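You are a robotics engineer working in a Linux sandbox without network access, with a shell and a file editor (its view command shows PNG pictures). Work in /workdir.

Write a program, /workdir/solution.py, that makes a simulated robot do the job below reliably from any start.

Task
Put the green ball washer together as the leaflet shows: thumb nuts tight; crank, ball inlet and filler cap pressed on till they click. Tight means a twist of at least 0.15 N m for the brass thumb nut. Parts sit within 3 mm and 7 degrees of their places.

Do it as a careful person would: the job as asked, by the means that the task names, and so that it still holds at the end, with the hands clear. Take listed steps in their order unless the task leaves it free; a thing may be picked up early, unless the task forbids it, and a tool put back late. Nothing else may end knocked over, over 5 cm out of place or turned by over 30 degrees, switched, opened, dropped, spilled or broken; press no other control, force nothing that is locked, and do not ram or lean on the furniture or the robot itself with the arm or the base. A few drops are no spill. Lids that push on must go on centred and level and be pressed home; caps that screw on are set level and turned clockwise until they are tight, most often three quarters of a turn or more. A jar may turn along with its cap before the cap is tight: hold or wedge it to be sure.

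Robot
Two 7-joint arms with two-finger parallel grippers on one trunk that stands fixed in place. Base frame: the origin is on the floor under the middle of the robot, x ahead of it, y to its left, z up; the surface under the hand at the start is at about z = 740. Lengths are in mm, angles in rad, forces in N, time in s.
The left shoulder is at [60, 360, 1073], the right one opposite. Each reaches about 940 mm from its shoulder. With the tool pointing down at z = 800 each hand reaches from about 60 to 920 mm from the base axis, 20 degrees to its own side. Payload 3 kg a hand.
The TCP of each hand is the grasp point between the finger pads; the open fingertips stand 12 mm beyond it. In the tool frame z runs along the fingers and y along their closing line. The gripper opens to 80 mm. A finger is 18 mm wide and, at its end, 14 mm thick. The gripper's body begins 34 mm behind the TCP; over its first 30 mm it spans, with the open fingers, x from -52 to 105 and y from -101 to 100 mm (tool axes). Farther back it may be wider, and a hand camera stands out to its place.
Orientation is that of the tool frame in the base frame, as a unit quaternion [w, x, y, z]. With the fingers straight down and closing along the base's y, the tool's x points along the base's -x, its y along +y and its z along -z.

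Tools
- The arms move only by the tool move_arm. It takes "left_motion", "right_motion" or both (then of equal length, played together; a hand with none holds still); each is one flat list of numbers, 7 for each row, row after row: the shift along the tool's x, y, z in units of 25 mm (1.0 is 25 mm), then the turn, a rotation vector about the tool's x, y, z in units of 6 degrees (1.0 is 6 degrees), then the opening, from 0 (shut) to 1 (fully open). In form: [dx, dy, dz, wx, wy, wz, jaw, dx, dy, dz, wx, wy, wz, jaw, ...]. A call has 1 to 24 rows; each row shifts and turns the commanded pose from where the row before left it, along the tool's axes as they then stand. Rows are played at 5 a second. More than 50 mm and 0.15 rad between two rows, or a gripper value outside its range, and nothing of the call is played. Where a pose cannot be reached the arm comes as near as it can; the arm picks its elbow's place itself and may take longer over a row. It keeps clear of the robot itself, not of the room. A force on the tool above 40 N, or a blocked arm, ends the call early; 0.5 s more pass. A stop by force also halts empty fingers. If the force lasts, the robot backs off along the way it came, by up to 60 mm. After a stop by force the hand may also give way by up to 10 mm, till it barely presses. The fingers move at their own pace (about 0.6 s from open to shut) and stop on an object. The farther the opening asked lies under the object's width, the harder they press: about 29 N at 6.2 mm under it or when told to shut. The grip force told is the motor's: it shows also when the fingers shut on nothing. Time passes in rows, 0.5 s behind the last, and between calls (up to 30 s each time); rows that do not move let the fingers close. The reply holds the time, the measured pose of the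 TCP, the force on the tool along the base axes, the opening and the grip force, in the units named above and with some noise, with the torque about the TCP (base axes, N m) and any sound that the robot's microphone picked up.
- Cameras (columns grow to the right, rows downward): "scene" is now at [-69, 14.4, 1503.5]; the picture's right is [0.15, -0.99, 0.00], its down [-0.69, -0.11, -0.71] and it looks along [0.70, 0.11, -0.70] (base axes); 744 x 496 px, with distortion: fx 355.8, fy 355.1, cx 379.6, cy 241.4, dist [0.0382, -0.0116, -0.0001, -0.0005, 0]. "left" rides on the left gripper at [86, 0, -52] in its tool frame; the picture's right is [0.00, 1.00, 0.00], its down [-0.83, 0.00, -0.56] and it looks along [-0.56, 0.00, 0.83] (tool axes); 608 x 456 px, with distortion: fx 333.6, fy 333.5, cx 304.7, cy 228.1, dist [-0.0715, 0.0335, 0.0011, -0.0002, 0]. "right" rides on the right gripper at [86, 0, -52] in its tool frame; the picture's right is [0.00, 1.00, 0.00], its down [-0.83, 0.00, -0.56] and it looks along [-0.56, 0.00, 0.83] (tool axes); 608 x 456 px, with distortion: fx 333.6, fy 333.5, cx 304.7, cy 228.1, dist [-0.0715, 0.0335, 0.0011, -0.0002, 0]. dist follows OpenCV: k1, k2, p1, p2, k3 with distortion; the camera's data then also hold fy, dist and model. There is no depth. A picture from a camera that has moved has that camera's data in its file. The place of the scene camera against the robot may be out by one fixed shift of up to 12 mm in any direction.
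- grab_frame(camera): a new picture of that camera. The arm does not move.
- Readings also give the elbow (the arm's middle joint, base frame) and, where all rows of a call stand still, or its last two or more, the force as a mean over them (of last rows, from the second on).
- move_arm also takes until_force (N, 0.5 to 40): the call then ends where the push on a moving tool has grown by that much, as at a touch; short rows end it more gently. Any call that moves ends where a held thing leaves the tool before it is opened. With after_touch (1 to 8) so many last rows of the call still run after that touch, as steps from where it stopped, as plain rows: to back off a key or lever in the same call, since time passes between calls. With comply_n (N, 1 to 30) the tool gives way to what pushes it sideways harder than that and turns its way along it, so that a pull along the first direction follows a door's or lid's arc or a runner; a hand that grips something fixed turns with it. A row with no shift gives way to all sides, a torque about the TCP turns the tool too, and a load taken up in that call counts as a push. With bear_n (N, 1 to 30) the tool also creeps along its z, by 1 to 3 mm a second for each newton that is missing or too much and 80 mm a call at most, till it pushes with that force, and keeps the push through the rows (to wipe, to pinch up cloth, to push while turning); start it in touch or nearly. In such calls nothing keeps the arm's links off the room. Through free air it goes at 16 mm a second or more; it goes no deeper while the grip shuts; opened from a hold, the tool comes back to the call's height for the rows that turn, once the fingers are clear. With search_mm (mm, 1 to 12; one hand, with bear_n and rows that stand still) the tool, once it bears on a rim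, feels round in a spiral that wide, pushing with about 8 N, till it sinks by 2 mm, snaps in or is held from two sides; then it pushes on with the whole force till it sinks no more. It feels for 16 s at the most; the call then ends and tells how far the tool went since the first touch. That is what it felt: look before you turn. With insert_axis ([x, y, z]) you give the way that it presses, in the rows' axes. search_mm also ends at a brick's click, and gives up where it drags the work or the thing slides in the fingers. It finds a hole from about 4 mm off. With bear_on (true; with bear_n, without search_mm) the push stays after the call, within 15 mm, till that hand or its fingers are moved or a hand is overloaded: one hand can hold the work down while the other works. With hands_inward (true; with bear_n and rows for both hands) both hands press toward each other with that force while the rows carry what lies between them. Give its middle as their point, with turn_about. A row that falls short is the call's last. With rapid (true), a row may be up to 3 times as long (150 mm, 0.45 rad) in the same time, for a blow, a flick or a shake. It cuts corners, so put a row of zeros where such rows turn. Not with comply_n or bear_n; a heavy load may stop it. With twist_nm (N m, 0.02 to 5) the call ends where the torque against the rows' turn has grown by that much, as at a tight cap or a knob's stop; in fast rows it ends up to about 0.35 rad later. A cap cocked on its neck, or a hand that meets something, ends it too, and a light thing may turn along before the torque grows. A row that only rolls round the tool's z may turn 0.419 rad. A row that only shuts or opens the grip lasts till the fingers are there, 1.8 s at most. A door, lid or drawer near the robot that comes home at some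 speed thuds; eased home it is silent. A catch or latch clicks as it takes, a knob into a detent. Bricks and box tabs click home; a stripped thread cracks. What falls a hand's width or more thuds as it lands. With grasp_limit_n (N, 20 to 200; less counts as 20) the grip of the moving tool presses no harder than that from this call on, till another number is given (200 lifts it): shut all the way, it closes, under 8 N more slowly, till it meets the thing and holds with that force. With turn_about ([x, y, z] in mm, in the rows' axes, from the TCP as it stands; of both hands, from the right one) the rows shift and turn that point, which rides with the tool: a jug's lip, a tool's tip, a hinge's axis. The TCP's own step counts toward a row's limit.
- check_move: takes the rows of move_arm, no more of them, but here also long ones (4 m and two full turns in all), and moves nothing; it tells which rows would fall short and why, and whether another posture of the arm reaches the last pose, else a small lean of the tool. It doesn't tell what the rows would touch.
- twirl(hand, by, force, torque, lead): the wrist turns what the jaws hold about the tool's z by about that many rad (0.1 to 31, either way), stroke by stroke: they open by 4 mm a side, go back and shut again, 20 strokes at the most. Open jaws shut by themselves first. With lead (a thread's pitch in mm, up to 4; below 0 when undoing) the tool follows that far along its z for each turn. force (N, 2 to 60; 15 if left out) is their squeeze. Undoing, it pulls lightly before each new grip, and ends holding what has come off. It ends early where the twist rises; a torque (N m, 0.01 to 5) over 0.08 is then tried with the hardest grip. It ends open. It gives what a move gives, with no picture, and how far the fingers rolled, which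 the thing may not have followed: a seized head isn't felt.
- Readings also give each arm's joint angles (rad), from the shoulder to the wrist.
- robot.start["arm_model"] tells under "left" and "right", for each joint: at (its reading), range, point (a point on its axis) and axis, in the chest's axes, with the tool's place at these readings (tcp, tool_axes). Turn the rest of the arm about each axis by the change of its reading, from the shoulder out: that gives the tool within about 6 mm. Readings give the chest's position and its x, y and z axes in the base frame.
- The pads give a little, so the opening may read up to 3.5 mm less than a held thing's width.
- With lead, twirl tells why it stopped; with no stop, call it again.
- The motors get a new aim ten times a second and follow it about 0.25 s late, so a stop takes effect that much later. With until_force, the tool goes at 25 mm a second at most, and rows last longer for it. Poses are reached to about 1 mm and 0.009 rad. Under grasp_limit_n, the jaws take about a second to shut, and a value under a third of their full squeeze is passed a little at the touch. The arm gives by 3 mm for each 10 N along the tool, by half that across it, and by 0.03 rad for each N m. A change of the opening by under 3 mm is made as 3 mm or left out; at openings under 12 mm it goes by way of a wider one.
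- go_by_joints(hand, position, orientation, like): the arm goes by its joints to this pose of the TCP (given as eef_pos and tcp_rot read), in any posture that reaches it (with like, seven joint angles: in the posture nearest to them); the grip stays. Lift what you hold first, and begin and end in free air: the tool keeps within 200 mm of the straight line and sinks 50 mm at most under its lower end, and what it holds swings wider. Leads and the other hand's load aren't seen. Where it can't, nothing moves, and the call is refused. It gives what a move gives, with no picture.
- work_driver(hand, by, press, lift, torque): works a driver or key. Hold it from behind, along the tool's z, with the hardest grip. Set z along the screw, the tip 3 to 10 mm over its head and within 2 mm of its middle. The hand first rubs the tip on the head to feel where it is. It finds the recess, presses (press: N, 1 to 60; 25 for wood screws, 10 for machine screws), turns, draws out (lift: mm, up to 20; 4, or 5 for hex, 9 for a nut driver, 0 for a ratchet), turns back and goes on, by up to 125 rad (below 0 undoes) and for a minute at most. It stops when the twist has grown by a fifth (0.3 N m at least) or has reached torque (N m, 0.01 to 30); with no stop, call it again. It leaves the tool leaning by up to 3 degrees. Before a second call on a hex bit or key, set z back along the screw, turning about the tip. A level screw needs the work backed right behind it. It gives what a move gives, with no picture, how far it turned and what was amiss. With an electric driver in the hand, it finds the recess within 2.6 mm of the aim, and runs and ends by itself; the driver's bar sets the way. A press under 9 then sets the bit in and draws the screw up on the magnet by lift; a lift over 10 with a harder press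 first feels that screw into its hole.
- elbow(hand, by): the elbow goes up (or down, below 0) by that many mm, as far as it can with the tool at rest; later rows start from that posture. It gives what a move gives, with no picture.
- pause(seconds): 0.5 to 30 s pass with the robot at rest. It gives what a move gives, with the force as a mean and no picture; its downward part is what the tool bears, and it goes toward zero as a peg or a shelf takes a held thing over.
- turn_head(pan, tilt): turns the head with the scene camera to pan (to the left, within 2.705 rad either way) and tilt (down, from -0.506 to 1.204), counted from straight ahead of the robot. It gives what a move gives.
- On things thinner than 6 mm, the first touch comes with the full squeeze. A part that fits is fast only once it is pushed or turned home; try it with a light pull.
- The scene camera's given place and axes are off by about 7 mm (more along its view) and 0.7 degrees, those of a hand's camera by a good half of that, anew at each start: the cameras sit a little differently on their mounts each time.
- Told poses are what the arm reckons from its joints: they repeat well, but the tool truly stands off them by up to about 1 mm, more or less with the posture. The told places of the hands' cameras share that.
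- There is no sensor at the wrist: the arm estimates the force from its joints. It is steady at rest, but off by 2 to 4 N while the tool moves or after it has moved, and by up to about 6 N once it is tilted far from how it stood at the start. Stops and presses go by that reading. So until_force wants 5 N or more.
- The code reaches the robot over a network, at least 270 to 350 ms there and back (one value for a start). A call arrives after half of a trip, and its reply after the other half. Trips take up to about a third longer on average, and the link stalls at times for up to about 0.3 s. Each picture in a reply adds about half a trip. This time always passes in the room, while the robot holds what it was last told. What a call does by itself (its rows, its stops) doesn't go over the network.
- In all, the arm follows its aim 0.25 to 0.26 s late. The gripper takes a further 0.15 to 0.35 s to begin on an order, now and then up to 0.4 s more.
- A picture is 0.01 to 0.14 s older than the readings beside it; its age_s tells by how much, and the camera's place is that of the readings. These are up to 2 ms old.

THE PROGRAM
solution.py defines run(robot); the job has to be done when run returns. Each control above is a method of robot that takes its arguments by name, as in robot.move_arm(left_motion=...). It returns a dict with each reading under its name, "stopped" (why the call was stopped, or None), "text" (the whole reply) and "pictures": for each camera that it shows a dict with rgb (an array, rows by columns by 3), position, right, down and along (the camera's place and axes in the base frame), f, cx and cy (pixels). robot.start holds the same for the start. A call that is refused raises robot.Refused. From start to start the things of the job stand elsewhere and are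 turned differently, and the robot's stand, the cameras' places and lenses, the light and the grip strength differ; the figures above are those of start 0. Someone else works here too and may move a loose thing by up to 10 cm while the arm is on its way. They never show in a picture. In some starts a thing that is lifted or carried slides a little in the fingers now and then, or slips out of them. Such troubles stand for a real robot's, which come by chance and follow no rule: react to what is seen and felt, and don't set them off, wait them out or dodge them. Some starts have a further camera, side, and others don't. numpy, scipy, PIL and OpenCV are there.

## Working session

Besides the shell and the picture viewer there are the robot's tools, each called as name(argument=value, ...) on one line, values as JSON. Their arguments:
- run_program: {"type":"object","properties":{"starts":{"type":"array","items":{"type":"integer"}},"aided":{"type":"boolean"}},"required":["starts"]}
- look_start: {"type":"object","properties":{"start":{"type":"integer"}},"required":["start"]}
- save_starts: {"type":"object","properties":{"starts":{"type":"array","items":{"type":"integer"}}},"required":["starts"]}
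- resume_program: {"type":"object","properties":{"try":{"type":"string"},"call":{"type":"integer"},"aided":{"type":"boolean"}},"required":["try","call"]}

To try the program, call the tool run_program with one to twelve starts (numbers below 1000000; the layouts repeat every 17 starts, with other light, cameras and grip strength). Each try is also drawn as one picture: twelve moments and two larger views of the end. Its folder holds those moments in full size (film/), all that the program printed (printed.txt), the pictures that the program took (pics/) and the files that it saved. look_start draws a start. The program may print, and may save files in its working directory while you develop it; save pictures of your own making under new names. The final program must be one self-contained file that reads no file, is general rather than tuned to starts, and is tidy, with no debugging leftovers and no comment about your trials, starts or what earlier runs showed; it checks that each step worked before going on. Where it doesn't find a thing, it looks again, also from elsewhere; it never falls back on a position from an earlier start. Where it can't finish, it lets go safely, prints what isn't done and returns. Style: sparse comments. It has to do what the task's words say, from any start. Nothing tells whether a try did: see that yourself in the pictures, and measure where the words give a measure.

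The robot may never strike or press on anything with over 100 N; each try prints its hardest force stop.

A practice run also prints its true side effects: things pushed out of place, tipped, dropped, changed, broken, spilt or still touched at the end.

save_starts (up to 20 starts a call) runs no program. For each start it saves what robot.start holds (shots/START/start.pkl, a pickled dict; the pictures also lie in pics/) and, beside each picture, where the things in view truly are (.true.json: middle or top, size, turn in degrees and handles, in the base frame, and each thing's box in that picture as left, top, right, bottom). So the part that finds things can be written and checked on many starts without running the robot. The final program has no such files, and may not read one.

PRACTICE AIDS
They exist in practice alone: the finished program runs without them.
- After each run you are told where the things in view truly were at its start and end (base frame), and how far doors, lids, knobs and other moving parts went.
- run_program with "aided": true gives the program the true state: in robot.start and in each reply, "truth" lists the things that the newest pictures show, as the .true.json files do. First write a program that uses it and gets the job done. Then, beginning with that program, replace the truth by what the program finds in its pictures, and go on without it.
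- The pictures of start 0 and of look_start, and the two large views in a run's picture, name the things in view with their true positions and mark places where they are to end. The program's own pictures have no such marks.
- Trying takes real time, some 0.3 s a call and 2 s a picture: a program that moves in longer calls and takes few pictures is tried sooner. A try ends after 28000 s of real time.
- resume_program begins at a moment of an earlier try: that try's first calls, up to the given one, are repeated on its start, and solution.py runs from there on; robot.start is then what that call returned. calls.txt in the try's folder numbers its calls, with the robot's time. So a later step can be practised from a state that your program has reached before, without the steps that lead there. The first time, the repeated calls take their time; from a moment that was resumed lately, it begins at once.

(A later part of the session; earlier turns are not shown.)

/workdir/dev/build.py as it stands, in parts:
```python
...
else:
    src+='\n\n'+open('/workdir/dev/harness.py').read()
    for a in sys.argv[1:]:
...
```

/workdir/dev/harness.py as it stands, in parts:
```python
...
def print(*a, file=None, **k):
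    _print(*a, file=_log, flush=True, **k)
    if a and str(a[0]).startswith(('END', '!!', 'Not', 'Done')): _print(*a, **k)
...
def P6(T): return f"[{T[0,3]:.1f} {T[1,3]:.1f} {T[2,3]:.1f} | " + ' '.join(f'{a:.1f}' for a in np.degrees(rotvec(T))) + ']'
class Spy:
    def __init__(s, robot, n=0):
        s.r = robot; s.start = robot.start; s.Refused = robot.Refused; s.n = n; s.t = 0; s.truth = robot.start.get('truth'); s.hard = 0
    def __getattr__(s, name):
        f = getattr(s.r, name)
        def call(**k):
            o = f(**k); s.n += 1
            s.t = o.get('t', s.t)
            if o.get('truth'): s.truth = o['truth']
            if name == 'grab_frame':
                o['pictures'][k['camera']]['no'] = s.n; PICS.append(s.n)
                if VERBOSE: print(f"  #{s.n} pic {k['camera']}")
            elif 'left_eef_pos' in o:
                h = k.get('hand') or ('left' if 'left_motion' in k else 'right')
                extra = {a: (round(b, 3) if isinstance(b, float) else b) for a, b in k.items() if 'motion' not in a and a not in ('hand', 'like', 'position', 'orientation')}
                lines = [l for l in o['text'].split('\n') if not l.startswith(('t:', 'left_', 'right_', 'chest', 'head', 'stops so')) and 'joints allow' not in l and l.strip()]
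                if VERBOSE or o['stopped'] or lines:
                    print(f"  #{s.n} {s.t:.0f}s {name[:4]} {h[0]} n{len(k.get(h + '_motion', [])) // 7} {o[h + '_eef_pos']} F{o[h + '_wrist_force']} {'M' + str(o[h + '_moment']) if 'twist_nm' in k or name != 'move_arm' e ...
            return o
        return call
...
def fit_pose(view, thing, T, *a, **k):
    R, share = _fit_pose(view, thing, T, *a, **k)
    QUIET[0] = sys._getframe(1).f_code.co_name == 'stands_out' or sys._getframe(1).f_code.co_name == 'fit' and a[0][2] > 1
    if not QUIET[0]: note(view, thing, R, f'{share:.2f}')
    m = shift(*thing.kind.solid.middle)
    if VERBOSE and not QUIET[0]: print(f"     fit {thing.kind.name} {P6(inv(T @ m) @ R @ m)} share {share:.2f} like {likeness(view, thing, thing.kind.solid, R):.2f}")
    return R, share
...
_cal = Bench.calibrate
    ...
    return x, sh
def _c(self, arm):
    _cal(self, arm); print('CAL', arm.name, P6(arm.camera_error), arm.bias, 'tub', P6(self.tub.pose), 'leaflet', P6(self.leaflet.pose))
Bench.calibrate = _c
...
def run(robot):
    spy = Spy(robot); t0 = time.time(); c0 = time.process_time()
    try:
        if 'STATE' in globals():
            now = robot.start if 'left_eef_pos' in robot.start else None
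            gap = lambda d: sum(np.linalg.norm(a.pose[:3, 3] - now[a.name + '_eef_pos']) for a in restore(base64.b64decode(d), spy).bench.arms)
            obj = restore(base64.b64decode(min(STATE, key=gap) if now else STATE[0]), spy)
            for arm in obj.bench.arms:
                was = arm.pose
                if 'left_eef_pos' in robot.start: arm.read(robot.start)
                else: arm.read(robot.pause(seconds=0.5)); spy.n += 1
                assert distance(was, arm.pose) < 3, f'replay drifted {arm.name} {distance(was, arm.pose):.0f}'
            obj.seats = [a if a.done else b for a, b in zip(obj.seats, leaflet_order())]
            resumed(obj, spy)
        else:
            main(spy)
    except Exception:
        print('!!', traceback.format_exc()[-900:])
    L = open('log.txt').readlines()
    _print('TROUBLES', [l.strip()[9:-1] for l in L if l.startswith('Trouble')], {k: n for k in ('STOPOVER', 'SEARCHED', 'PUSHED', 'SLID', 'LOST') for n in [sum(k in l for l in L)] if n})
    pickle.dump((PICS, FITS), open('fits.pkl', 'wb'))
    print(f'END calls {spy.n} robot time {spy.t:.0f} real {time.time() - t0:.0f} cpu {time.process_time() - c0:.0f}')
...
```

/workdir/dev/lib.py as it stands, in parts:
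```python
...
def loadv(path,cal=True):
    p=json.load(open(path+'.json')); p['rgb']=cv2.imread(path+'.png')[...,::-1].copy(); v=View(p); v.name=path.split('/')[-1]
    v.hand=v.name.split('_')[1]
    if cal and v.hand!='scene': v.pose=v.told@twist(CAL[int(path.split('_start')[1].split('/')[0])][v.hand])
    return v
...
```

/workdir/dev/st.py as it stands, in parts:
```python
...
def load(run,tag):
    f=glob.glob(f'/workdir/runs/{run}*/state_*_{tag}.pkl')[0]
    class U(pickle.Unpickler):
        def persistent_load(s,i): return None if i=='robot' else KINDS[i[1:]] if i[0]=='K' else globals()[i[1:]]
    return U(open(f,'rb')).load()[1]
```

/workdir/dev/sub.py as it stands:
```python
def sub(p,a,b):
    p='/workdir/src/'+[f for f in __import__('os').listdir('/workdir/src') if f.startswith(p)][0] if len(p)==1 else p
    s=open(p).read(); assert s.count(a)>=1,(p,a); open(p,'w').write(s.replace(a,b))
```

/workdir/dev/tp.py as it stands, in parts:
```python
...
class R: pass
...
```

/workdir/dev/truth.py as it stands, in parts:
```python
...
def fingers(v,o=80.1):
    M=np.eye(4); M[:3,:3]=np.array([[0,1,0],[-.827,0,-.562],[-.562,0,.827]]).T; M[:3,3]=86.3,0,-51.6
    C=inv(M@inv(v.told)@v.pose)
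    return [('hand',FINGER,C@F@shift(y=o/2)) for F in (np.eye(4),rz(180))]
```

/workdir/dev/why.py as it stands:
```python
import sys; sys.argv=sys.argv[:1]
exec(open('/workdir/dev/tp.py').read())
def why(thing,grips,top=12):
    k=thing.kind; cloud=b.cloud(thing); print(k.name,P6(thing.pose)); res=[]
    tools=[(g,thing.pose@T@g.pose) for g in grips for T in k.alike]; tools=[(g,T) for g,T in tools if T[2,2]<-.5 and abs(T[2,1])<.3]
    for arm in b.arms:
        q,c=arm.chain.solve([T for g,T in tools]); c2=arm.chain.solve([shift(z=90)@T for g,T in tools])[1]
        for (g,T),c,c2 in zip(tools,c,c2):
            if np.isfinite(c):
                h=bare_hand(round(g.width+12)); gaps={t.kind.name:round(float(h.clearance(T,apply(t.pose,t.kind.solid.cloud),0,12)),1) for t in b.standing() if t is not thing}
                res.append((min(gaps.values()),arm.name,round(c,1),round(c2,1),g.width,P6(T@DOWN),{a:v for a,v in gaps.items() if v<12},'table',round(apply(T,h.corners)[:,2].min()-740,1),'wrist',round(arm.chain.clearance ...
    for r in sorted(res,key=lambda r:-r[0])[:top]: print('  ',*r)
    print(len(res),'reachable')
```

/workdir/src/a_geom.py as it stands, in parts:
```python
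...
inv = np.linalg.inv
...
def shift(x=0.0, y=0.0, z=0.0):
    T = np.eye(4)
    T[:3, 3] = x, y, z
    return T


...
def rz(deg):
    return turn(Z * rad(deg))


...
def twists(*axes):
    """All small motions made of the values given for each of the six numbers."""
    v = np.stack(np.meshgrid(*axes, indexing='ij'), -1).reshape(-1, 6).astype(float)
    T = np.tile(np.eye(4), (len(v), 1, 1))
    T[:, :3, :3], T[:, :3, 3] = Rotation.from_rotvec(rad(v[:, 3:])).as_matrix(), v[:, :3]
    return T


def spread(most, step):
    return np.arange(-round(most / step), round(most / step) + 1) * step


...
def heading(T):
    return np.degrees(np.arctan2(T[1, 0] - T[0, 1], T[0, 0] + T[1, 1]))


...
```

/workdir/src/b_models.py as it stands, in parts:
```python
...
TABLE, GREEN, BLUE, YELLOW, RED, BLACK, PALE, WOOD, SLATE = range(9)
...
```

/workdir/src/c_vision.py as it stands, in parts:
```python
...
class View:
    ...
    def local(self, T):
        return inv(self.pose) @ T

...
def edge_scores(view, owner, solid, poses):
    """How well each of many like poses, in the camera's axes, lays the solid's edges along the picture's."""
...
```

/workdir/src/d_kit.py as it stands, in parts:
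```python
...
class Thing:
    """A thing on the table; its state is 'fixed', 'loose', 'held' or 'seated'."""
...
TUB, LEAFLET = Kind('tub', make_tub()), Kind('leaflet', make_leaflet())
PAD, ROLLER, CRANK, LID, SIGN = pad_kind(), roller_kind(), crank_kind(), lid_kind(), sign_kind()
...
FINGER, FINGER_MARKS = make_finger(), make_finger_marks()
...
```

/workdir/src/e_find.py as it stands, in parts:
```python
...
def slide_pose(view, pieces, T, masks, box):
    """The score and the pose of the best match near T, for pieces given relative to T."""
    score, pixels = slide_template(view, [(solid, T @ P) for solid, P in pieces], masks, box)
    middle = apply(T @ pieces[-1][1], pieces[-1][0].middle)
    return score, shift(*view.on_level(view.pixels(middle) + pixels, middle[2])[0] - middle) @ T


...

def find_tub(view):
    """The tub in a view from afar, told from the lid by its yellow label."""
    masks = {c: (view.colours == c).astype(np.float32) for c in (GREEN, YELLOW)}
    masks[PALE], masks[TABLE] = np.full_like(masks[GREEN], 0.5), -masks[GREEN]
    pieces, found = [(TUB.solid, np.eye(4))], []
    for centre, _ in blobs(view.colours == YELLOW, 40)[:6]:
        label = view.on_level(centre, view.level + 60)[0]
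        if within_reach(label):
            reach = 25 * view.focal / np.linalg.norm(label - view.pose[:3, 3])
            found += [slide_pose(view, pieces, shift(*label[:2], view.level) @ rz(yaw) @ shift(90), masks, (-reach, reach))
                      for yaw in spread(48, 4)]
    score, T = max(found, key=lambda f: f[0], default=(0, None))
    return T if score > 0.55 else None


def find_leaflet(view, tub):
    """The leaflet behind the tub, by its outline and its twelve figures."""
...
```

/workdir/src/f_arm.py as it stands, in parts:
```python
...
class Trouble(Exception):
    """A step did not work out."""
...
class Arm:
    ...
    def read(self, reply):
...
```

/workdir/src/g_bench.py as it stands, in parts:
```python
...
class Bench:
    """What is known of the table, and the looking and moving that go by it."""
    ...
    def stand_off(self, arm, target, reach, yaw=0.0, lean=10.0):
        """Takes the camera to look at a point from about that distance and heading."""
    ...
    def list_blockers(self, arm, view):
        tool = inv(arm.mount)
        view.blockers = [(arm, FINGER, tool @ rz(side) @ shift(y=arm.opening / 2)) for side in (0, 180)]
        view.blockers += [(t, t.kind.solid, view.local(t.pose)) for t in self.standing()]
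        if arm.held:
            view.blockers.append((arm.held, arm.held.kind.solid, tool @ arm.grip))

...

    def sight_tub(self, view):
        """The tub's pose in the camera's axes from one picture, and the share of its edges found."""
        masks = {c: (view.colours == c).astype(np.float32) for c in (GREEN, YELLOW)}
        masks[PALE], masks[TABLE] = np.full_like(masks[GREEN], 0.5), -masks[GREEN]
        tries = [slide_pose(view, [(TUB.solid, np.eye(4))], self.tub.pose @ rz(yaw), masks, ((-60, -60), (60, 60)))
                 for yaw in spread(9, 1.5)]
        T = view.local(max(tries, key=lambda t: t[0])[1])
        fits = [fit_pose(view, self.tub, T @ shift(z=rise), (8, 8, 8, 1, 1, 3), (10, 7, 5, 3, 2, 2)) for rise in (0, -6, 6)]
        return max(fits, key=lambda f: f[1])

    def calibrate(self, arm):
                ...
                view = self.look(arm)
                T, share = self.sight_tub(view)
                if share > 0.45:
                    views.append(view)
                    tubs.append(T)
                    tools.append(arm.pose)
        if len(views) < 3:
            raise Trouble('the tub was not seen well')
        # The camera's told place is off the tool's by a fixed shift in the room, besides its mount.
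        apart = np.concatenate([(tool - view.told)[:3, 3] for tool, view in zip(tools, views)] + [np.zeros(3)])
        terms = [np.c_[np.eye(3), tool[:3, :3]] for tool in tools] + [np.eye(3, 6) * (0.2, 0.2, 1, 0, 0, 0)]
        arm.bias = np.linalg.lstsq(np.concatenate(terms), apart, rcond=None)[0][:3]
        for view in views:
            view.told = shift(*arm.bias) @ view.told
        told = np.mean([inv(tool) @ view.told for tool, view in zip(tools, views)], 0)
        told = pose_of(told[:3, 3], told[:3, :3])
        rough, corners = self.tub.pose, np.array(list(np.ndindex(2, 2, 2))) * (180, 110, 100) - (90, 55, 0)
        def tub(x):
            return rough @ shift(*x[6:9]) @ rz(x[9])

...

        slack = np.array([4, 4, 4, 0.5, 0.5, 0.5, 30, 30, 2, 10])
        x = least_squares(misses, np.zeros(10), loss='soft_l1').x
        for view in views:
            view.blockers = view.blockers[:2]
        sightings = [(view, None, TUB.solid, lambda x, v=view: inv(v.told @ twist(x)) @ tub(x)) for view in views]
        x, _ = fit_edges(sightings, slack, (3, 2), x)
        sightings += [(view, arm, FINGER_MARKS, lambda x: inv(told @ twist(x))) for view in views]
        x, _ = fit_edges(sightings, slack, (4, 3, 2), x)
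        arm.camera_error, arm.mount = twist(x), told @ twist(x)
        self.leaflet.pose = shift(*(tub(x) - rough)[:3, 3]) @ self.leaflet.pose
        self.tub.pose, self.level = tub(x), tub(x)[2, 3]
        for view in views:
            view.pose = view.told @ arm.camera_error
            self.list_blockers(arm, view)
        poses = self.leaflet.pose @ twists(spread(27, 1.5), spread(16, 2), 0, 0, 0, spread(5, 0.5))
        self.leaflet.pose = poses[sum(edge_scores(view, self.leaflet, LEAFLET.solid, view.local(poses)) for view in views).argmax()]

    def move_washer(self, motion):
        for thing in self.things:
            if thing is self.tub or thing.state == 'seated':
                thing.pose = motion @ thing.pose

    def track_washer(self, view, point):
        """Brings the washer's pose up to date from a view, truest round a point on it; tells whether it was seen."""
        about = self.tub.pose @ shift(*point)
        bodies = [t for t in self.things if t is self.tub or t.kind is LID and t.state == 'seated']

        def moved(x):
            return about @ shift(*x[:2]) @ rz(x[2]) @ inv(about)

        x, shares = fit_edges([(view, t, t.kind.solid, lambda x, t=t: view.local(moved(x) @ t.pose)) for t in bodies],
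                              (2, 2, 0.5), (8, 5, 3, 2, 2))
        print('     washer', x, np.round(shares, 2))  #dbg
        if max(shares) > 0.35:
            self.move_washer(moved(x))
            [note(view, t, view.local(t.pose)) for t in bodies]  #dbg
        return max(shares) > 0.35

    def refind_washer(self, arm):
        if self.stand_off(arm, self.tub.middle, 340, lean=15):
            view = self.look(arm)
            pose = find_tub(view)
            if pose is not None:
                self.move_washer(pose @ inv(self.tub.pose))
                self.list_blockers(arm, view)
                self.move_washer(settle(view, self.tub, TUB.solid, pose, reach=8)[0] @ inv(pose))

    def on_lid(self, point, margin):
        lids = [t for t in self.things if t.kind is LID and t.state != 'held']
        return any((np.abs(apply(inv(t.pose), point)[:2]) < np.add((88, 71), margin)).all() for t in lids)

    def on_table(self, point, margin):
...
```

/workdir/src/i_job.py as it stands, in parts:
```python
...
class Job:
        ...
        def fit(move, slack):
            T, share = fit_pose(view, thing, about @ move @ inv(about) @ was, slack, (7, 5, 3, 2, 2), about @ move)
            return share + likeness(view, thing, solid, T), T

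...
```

View /workdir/v/a.png

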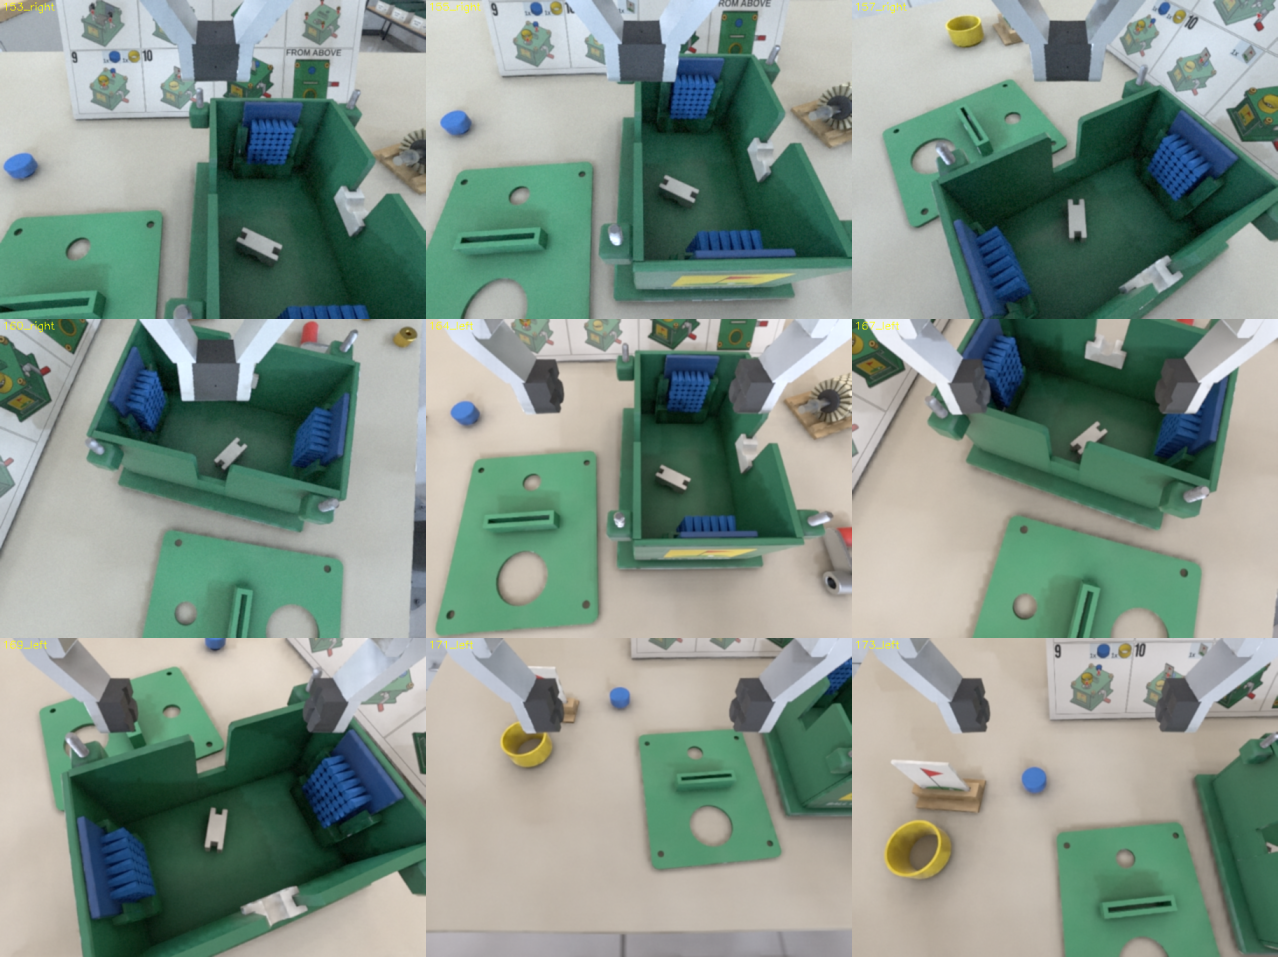

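```bash
cd /workdir; export OMP_NUM_THREADS=1 OPENBLAS_NUM_THREADS=1; cp -r src src_bak5; cat dev/sub.py; cat > /tmp/e1.py <<'E'
exec(open('/workdir/dev/sub.py').read())
# watchdog
h=open('/workdir/dev/harness.py').read()
h=h.replace("class Spy:","""class Overtime(BaseException): pass
T0 = time.time()
def watchdog():
    if time.time() - T0 > 4200 or time.process_time() > 1500: raise Overtime()
_spot = spot
def spot(*a):
    watchdog(); return _spot(*a)
_ways_to = ways_to
def ways_to(*a, **k):
    watchdog(); return _ways_to(*a, **k)
class Spy:""",1).replace("            o = f(**k); s.n += 1","            watchdog(); o = f(**k); s.n += 1").replace("    except Exception:\n        print('!!'","    except (Exception, Overtime):\n        print('!!'").replace("    spy = Spy(robot); t0 = time.time()","    global T0; T0 = time.time(); spy = Spy(robot); t0 = time.time()")
h=h.replace("""def _c(self, arm):
    _cal(self, arm); print('CAL', arm.name, P6(arm.camera_error), arm.bias, 'tub', P6(self.tub.pose), 'leaflet', P6(self.leaflet.pose))""","""def _c(self, arm):
    r = _cal(self, arm); print('CAL', arm.name, P6(arm.camera_error), arm.bias, 'tub', P6(self.tub.pose), 'leaflet', P6(self.leaflet.pose)); return r""")
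open('/workdir/dev/harness.py','w').write(h)

sub('e','''def find_tub(view):
    """The tub in a view from afar, told from the lid by its yellow label."""
    masks = {c: (view.colours == c).astype(np.float32) for c in (GREEN, YELLOW)}
    masks[PALE], masks[TABLE] = np.full_like(masks[GREEN], 0.5), -masks[GREEN]
    pieces, found = [(TUB.solid, np.eye(4))], []
''','''def tub_masks(view):
    masks = {c: (view.colours == c).astype(np.float32) for c in (GREEN, YELLOW)}
    masks[PALE], masks[TABLE] = np.full_like(masks[GREEN], 0.5), -masks[GREEN]
    return masks


def find_tub(view):
    """The tub in a view from afar, told from the lid by its yellow label."""
    masks, pieces, found = tub_masks(view), [(TUB.solid, np.eye(4))], []
''')
old=open('/workdir/src/g_bench.py').read()
a=old.index('    def sight_tub(self, view):'); b=old.index("        # The camera's told place is off")
new='''    def washer(self):
        return [t for t in self.things if t is self.tub or t.kind is LID and t.state == 'seated']

    def sight_washer(self, view):
        """Likely poses of the tub within some centimetres of where it is thought to be."""
        bodies, masks, T = self.washer(), tub_masks(view), self.tub.pose
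        pieces = [(t.kind.solid, inv(T) @ t.pose) for t in bodies]
        for reach, yaws in ((110, spread(16, 4)), (20, spread(4, 1))):
            T = max((slide_pose(view, pieces, T @ rz(yaw), masks, ((-reach, -reach), (reach, reach))) for yaw in yaws),
                    key=lambda t: t[0])[1]
        view.blockers = [b for b in view.blockers if b[0] is not self.tub and getattr(b[0], 'state', None) != 'seated']
        found = []
        for rise in (0, -3, 3) if len(bodies) == 1 else (0,):
            poses = T @ twists(spread(9, 1.5), spread(9, 1.5), rise, 0, 0, spread(4, 0.8))
            scores = edge_scores(view, None, pieces[-1][0], view.local(poses @ pieces[-1][1]))
            found.append(poses[scores.argmax()])
        return found

    def find_fingers(self, arm, view):
        """Where the hand's camera sits, roughly, by how it sees the open fingers."""
        told = arm.mount @ inv(arm.camera_error)
        errors = twists(spread(12, 1.2), spread(12, 1.2), spread(14, 2), 0, 0, 0)
        view.blockers = []
        arm.camera_error = errors[edge_scores(view, arm, FINGER_MARKS, inv(told @ errors)).argmax()]
        arm.mount, view.pose = told @ arm.camera_error, view.told @ arm.camera_error
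        self.list_blockers(arm, view)

    def calibrate(self, arm):
        """Learns where the hand's camera truly sits, and where the tub stands, from several views of the tub."""
        views, tubs, tools = [], [], []
        for reach, yaw, lean in ((320, 0, 15), (230, 70, 0), (240, -95, 5), (250, -170, 25), (230, 0, -10), (280, -45, 0), (280, 30, 20)):
            if len(views) < 5 and self.stand_off(arm, self.tub.middle, reach, yaw * arm.side, lean):
                view = self.look(arm)
                if not views:
                    self.find_fingers(arm, view)
                T, share = max((fit_pose(view, self.tub, view.local(pose), (4, 4, 4, 1, 1, 2), (5, 3, 2, 2))
                                for pose in self.sight_washer(view)), key=lambda fit: fit[1])
                if share > 0.55:
                    views.append(view)
                    tubs.append(T)
                    tools.append(arm.pose)
                    seen = shift(*(view.pose @ T)[:2, 3], self.level) @ rz(heading(view.pose @ T))
                    self.leaflet.pose, self.tub.pose = shift(*(seen - self.tub.pose)[:3, 3]) @ self.leaflet.pose, seen
        if len(views) < 3:
            raise Trouble('the tub was not seen well')
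'''
open('/workdir/src/g_bench.py','w').write(old[:a]+new+old[b:])
sub('g','''        x, _ = fit_edges(sightings, slack, (4, 3, 2), x)
''','''        x, shares = fit_edges(sightings, slack, (4, 3, 2), x)
        if np.mean(shares) < 0.65:
            raise Trouble('the views of the tub do not agree')
''')
sub('g','''        bodies = [t for t in self.things if t is self.tub or t.kind is LID and t.state == 'seated']

        def moved''','''        bodies = self.washer()

        def moved''')
old=open('/workdir/src/g_bench.py').read()
a=old.index('    def refind_washer(self, arm):'); b=old.index("    def on_lid(")
new='''    def refind_washer(self, arm):
        """Looks at the whole washer, which may have been pushed."""
        for yaw in (0, 60, -60):
            if self.stand_off(arm, self.tub.middle, 300, yaw, 15):
                view = self.look(arm)
                motion = self.sight_washer(view)[0] @ inv(self.tub.pose)
                self.move_washer(motion)
                self.list_blockers(arm, view)
                if self.track_washer(view, 0 * Z):
                    return
                self.move_washer(inv(motion))

'''
open('/workdir/src/g_bench.py','w').write(old[:a]+new+old[b:])
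E
python3 /tmp/e1.py; cat > dev/tcal.py <<'E'
"""tcal.py RUNPREFIX...: replays the calibration on recorded pictures"""
runs=__import__('sys').argv[1:]
exec(open('/workdir/dev/why.py').read())
for d in sorted(sum([glob.glob(f'/workdir/runs/{r}*') for r in runs],[])):
    try: L=open(d+'/log.txt').read().split('\n')[:400]
    except OSError: continue
    fs=[f[:-4] for f in sorted(glob.glob(d+'/pics/*.png'),key=lambda f:int(f.split('/')[-1].split('_')[0])) if not f.split('/')[-1].startswith('000')]
    pics=[l for l in L if ' pic ' in l]; k=0; seq={'left':[],'right':[]}; scene=None
    for l in L:
        if ' pic ' in l:
            if k>=len(fs): break
            while not fs[k].endswith(l.split()[-1]): k+=1
            cur=fs[k]; k+=1
            if l.endswith('scene'): scene=cur
        if 'fit tub' in l and cur not in seq[cur.split('_')[-1]]: seq[cur.split('_')[-1]].append(cur)
        if l.startswith('CAL left'): break
    r=R(); r.start=pickle.load(open('/workdir/shots/0/start.pkl','rb')); b=Bench(r)
    v=loadv(scene,False); b.tub=Thing(TUB,find_tub(v),'fixed'); b.leaflet=Thing(LEAFLET,find_leaflet(v,b.tub),'fixed'); b.things=[b.tub,b.leaflet]
    for arm in b.arms[::-1]:
        q=list(seq[arm.name]); m0=arm.mount.copy(); cur=[None]; sh=[]
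        def so(*a):
            if not q: return False
            cur[0]=loadv(q.pop(0),False); arm.pose=cur[0].told@inv(m0); return True
        def look(arm):
            v=cur[0]; v.level=b.level; v.pose=v.told@arm.camera_error; b.list_blockers(arm,v); return v
        b.stand_off,b.look=so,look
        _fe=fit_edges; _fp=fit_pose; _ff=Bench.find_fingers; out=[]
        def fit_edges(s,slack,*a,**k):
            x,h=_fe(s,slack,*a,**k)
            if len(slack)>=10: out[:]=[np.round(h,2)]
            else: sh.append(round(h[0],2))
            return x,h
        ff=[]
        b.find_fingers=lambda arm,v:(_ff(b,arm,v),ff.append(arm.camera_error[:3,3].round(1)))
        t0=time.time()
        try: b.calibrate(arm)
        except Trouble as e: print('TROUBLE',e)
        fit_edges=_fe
        was=next(l for l in L if l.startswith('CAL '+arm.name)).split(']')[0][4:]
        print(d[-3:],was,'now',arm.camera_error[:3,3].round(1),'fingers',ff[0],'tub',b.tub.pose[:3,3].round(1),np.reshape(sh,(-1,3)).max(1),'min %.2f'%out[0].min() if out else '',f'{time.time()-t0:.0f}s',flush=True)
E
python3 dev/tcal.py 031_start11 031_start120 031_start121 > /tmp/o1 2>&1 & python3 dev/tcal.py 031_start12[2-7] > /tmp/o2 2>&1; wait; cat /tmp/o1 /tmp/o2
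```

```text
def sub(p,a,b):
    p='/workdir/src/'+[f for f in __import__('os').listdir('/workdir/src') if f.startswith(p)][0] if len(p)==1 else p
    s=open(p).read(); assert s.count(a)>=1,(p,a); open(p,'w').write(s.replace(a,b))
115 right [1.5 -1.4 2.8 | -0.2 -0.0 0.0 now [ 1.5 -1.2  3.3] fingers [ 1.2 -1.2  4. ] tub [720.4  50.  740.4] [0.85 0.82 0.82 0.83 0.83] min 0.81 2s
115 left [4.6 1.0 -6.1 | -0.0 -0.0 0.2 now [ 5.6  2.6 -6.4] fingers [ 4.8  2.4 -6. ] tub [719.2  49.4 740.9] [0.85 0.84 0.83 0.85 0.82] min 0.71 2s
117 right [0.9 0.9 -4.7 | 0.0 0.5 0.1 now [ 1.1  1.  -4.7] fingers [ 2.4  1.2 -4. ] tub [719.5  49.2 740.6] [0.89 0.85 0.82 0.87 0.82] min 0.80 2s
117 left [2.2 -1.9 -3.1 | -0.6 0.2 -0.3 now [ 3.6 -0.2 -3.1] fingers [ 3.6  0.  -4. ] tub [719.7  50.8 740.5] [0.86 0.84 0.83 0.88 0.84] min 0.72 2s
118 right [-3.3 1.1 -6.9 | -0.3 0.1 -0.1 now [-3.3  1.3 -6.7] fingers [-3.6  1.2 -8. ] tub [720.3  49.8 740.4] [0.88 0.81 0.83 0.87 0.82] min 0.79 2s
118 left [-2.9 -2.5 -1.0 | -0.2 0.3 -0.4 now [-1.8 -0.9 -0.7] fingers [-1.2 -1.2  0. ] tub [720.   49.  740.4] [0.87 0.82 0.82 0.87 0.84] min 0.68 2s
119 right [1.0 0.3 0.8 | -0.5 -0.0 -0.0 now [1.  0.1 1.1] fingers [1.2 0.  0. ] tub [720.2  50.1 741. ] [0.8  0.8  0.8  0.84 0.79] min 0.78 2s
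119 left [0.7 1.4 3.3 | 0.1 0.3 0.1 now [1.8 1.6 2.8] fingers [1.2 2.4 4. ] tub [721.4  50.4 741. ] [0.82 0.82 0.77 0.84 0.8 ] min 0.65 2s
120 right [-1.5 0.9 1.4 | -0.2 0.0 -0.2 now [-1.4  1.1  1.6] fingers [-1.2  1.2  2. ] tub [719.8  50.7 741.4] [0.89 0.82 0.84 0.88 0.84] min 0.80 2s
120 left [-4.8 -1.8 1.6 | 0.2 0.2 -0.3 now [-3.7 -2.2  1.6] fingers [-3.6 -1.2  2. ] tub [719.2  49.8 740.7] [0.87 0.79 0.77 0.87 0.83] min 0.60 2s
121 right [-2.2 0.2 -5.8 | 0.0 -0.7 -0.1 now [-2.4  0.5 -5.7] fingers [-3.6  0.  -6. ] tub [719.7  49.8 740. ] [0.8  0.81 0.81 0.79 0.83] min 0.65 2s
121 left [-0.5 2.8 0.2 | 0.2 0.4 -0.3 now [-0.6  3.2 -0.6] fingers [1.2 2.4 0. ] tub [718.5  49.7 741.5] [0.83 0.81 0.75 0.82 0.85] min 0.61 2s
122 right [2.6 1.0 3.6 | -0.1 -0.1 -0.3 now [3.  1.  3.8] fingers [2.4 1.2 4. ] tub [719.6  50.  740.4] [0.86 0.81 0.81 0.85 0.82] min 0.79 2s
122 left [1.3 2.7 -8.3 | 0.4 0.1 0.1 now [ 1.3  2.9 -9. ] fingers [ 2.4  2.4 -8. ] tub [718.3  50.9 741.7] [0.87 0.8  0.78 0.83 0.84] min 0.66 2s
123 right [-7.8 -1.4 -0.5 | 0.1 0.3 0.4 now [-7.4 -1.4 -0.3] fingers [-7.2 -1.2  0. ] tub [719.4  49.5 740.2] [0.87 0.8  0.85 0.87 0.84] min 0.79 2s
123 left [0.8 -1.5 -2.5 | -0.1 0.2 0.0 now [ 2.3 -1.1 -2.8] fingers [ 1.2  0.  -2. ] tub [719.3  50.4 740.9] [0.87 0.81 0.8  0.86 0.84] min 0.68 2s
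124 right [3.7 -0.3 -1.0 | -0.0 0.1 0.4 now [ 3.2  3.7 -4.6] fingers [ 3.6  3.6 -4. ] tub [719.9  49.7 740.8] [0.83 0.83 0.84 0.84 0.84] min 0.77 2s
124 left [-4.7 -0.6 9.9 | -0.2 0.5 -0.4 now [-5.1 -0.2  9.2] fingers [-2.4  1.2 10. ] tub [719.9  50.4 741.5] [0.86 0.81 0.8  0.83 0.84] min 0.49 2s
125 right [-0.9 -0.9 1.4 | -0.1 0.0 0.0 now [-1.  -0.8  1.6] fingers [-1.2  0.   2. ] tub [720.7  50.5 740.7] [0.9  0.85 0.83 0.85 0.83] min 0.81 2s
125 left [0.8 -0.8 -8.2 | 0.1 -0.1 -0.0 now [ 2.   0.7 -8.5] fingers [ 1.2  0.  -8. ] tub [721.4  50.  740.2] [0.89 0.81 0.82 0.88 0.84] min 0.73 2s
126 right [0.5 -2.8 3.8 | 0.3 -0.5 0.2 now [-0.3 -4.5  6.6] fingers [-1.2 -3.6  8. ] tub [719.8 149.6 740.1] [0.86 0.81 0.77 0.86 0.84] min 0.77 2s
126 left [-1.5 1.3 -3.7 | 0.6 -0.0 0.2 now [-0.2  2.9 -3.3] fingers [-1.2  1.2 -2. ] tub [719.5 151.  740.8] [0.85 0.82 0.78 0.86 0.84] min 0.67 2s
127 right [0.2 -0.2 -3.0 | -0.0 -0.2 -0.2 now [ 0.2 -0.4 -3. ] fingers [ 0.  0. -2.] tub [719.7  49.7 740.2] [0.86 0.8  0.79 0.85 0.8 ] min 0.80 2s
127 left [-1.6 1.5 -1.9 | 0.2 0.1 -0.6 now [-0.3  2.8 -1.9] fingers [ 0.   2.4 -2. ] tub [719.7  50.1 741. ] [0.88 0.81 0.81 0.86 0.84] min 0.77 2s
```

```bash
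cd /workdir; ls; wc -l src/*; ls dev runs
```

```text
dev
log.txt
pics
runs
shots
solution.py
src
src_bak1
src_bak2
src_bak3
src_bak4
src_bak5
start0
v
  237 src/a_geom.py
  174 src/b_models.py
  216 src/c_vision.py
  185 src/d_kit.py
  199 src/e_find.py
  164 src/f_arm.py
  332 src/g_bench.py
  132 src/h_plan.py
  367 src/i_job.py
 2006 total
dev:
ba.py
base.py
build.py
dims.py
ex1.py
harness.py
inhand.py
kin.py
last.py
leaflets.pkl
lib.py
log.sh
map.py
mc.py
mont.py
motion.py
names.py
q1.py
q2.py
q3.py
q4.py
q5.py
q6.py
q7.py
q8.py
q9.py
show.py
src_old
st.py
sub.py
sum.py
t.py
t2.py
tcal.py
tools.py
tp.py
truth.py
why.py
x1.py
x2.py
x3.py
x4.py
x5.py
x6.py
x7.py
x8.py
x9.py

runs:
002_start1
003_start0
004_start0
005_start0
006_start7
007_start0
008_start0
009_start0
010_start0
010_start7
011_start0
012_start9
013_start0
014_start0
015_start0
016_start0
017_start0
018_start0
019_start0
020_start0
021_start0
022_start0
023_start0
024_start1
024_start3
024_start7
024_start8
025_start0
026_start0
027_start103
027_start104
027_start105
027_start106
027_start107
027_start108
027_start109
027_start110
027_start111
027_start112
028_start105
029_start104
030_start107
031_start115
031_start117
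031_start118
031_start119
031_start120
031_start121
031_start122
031_start123
031_start124
031_start125
031_start126
031_start127
```

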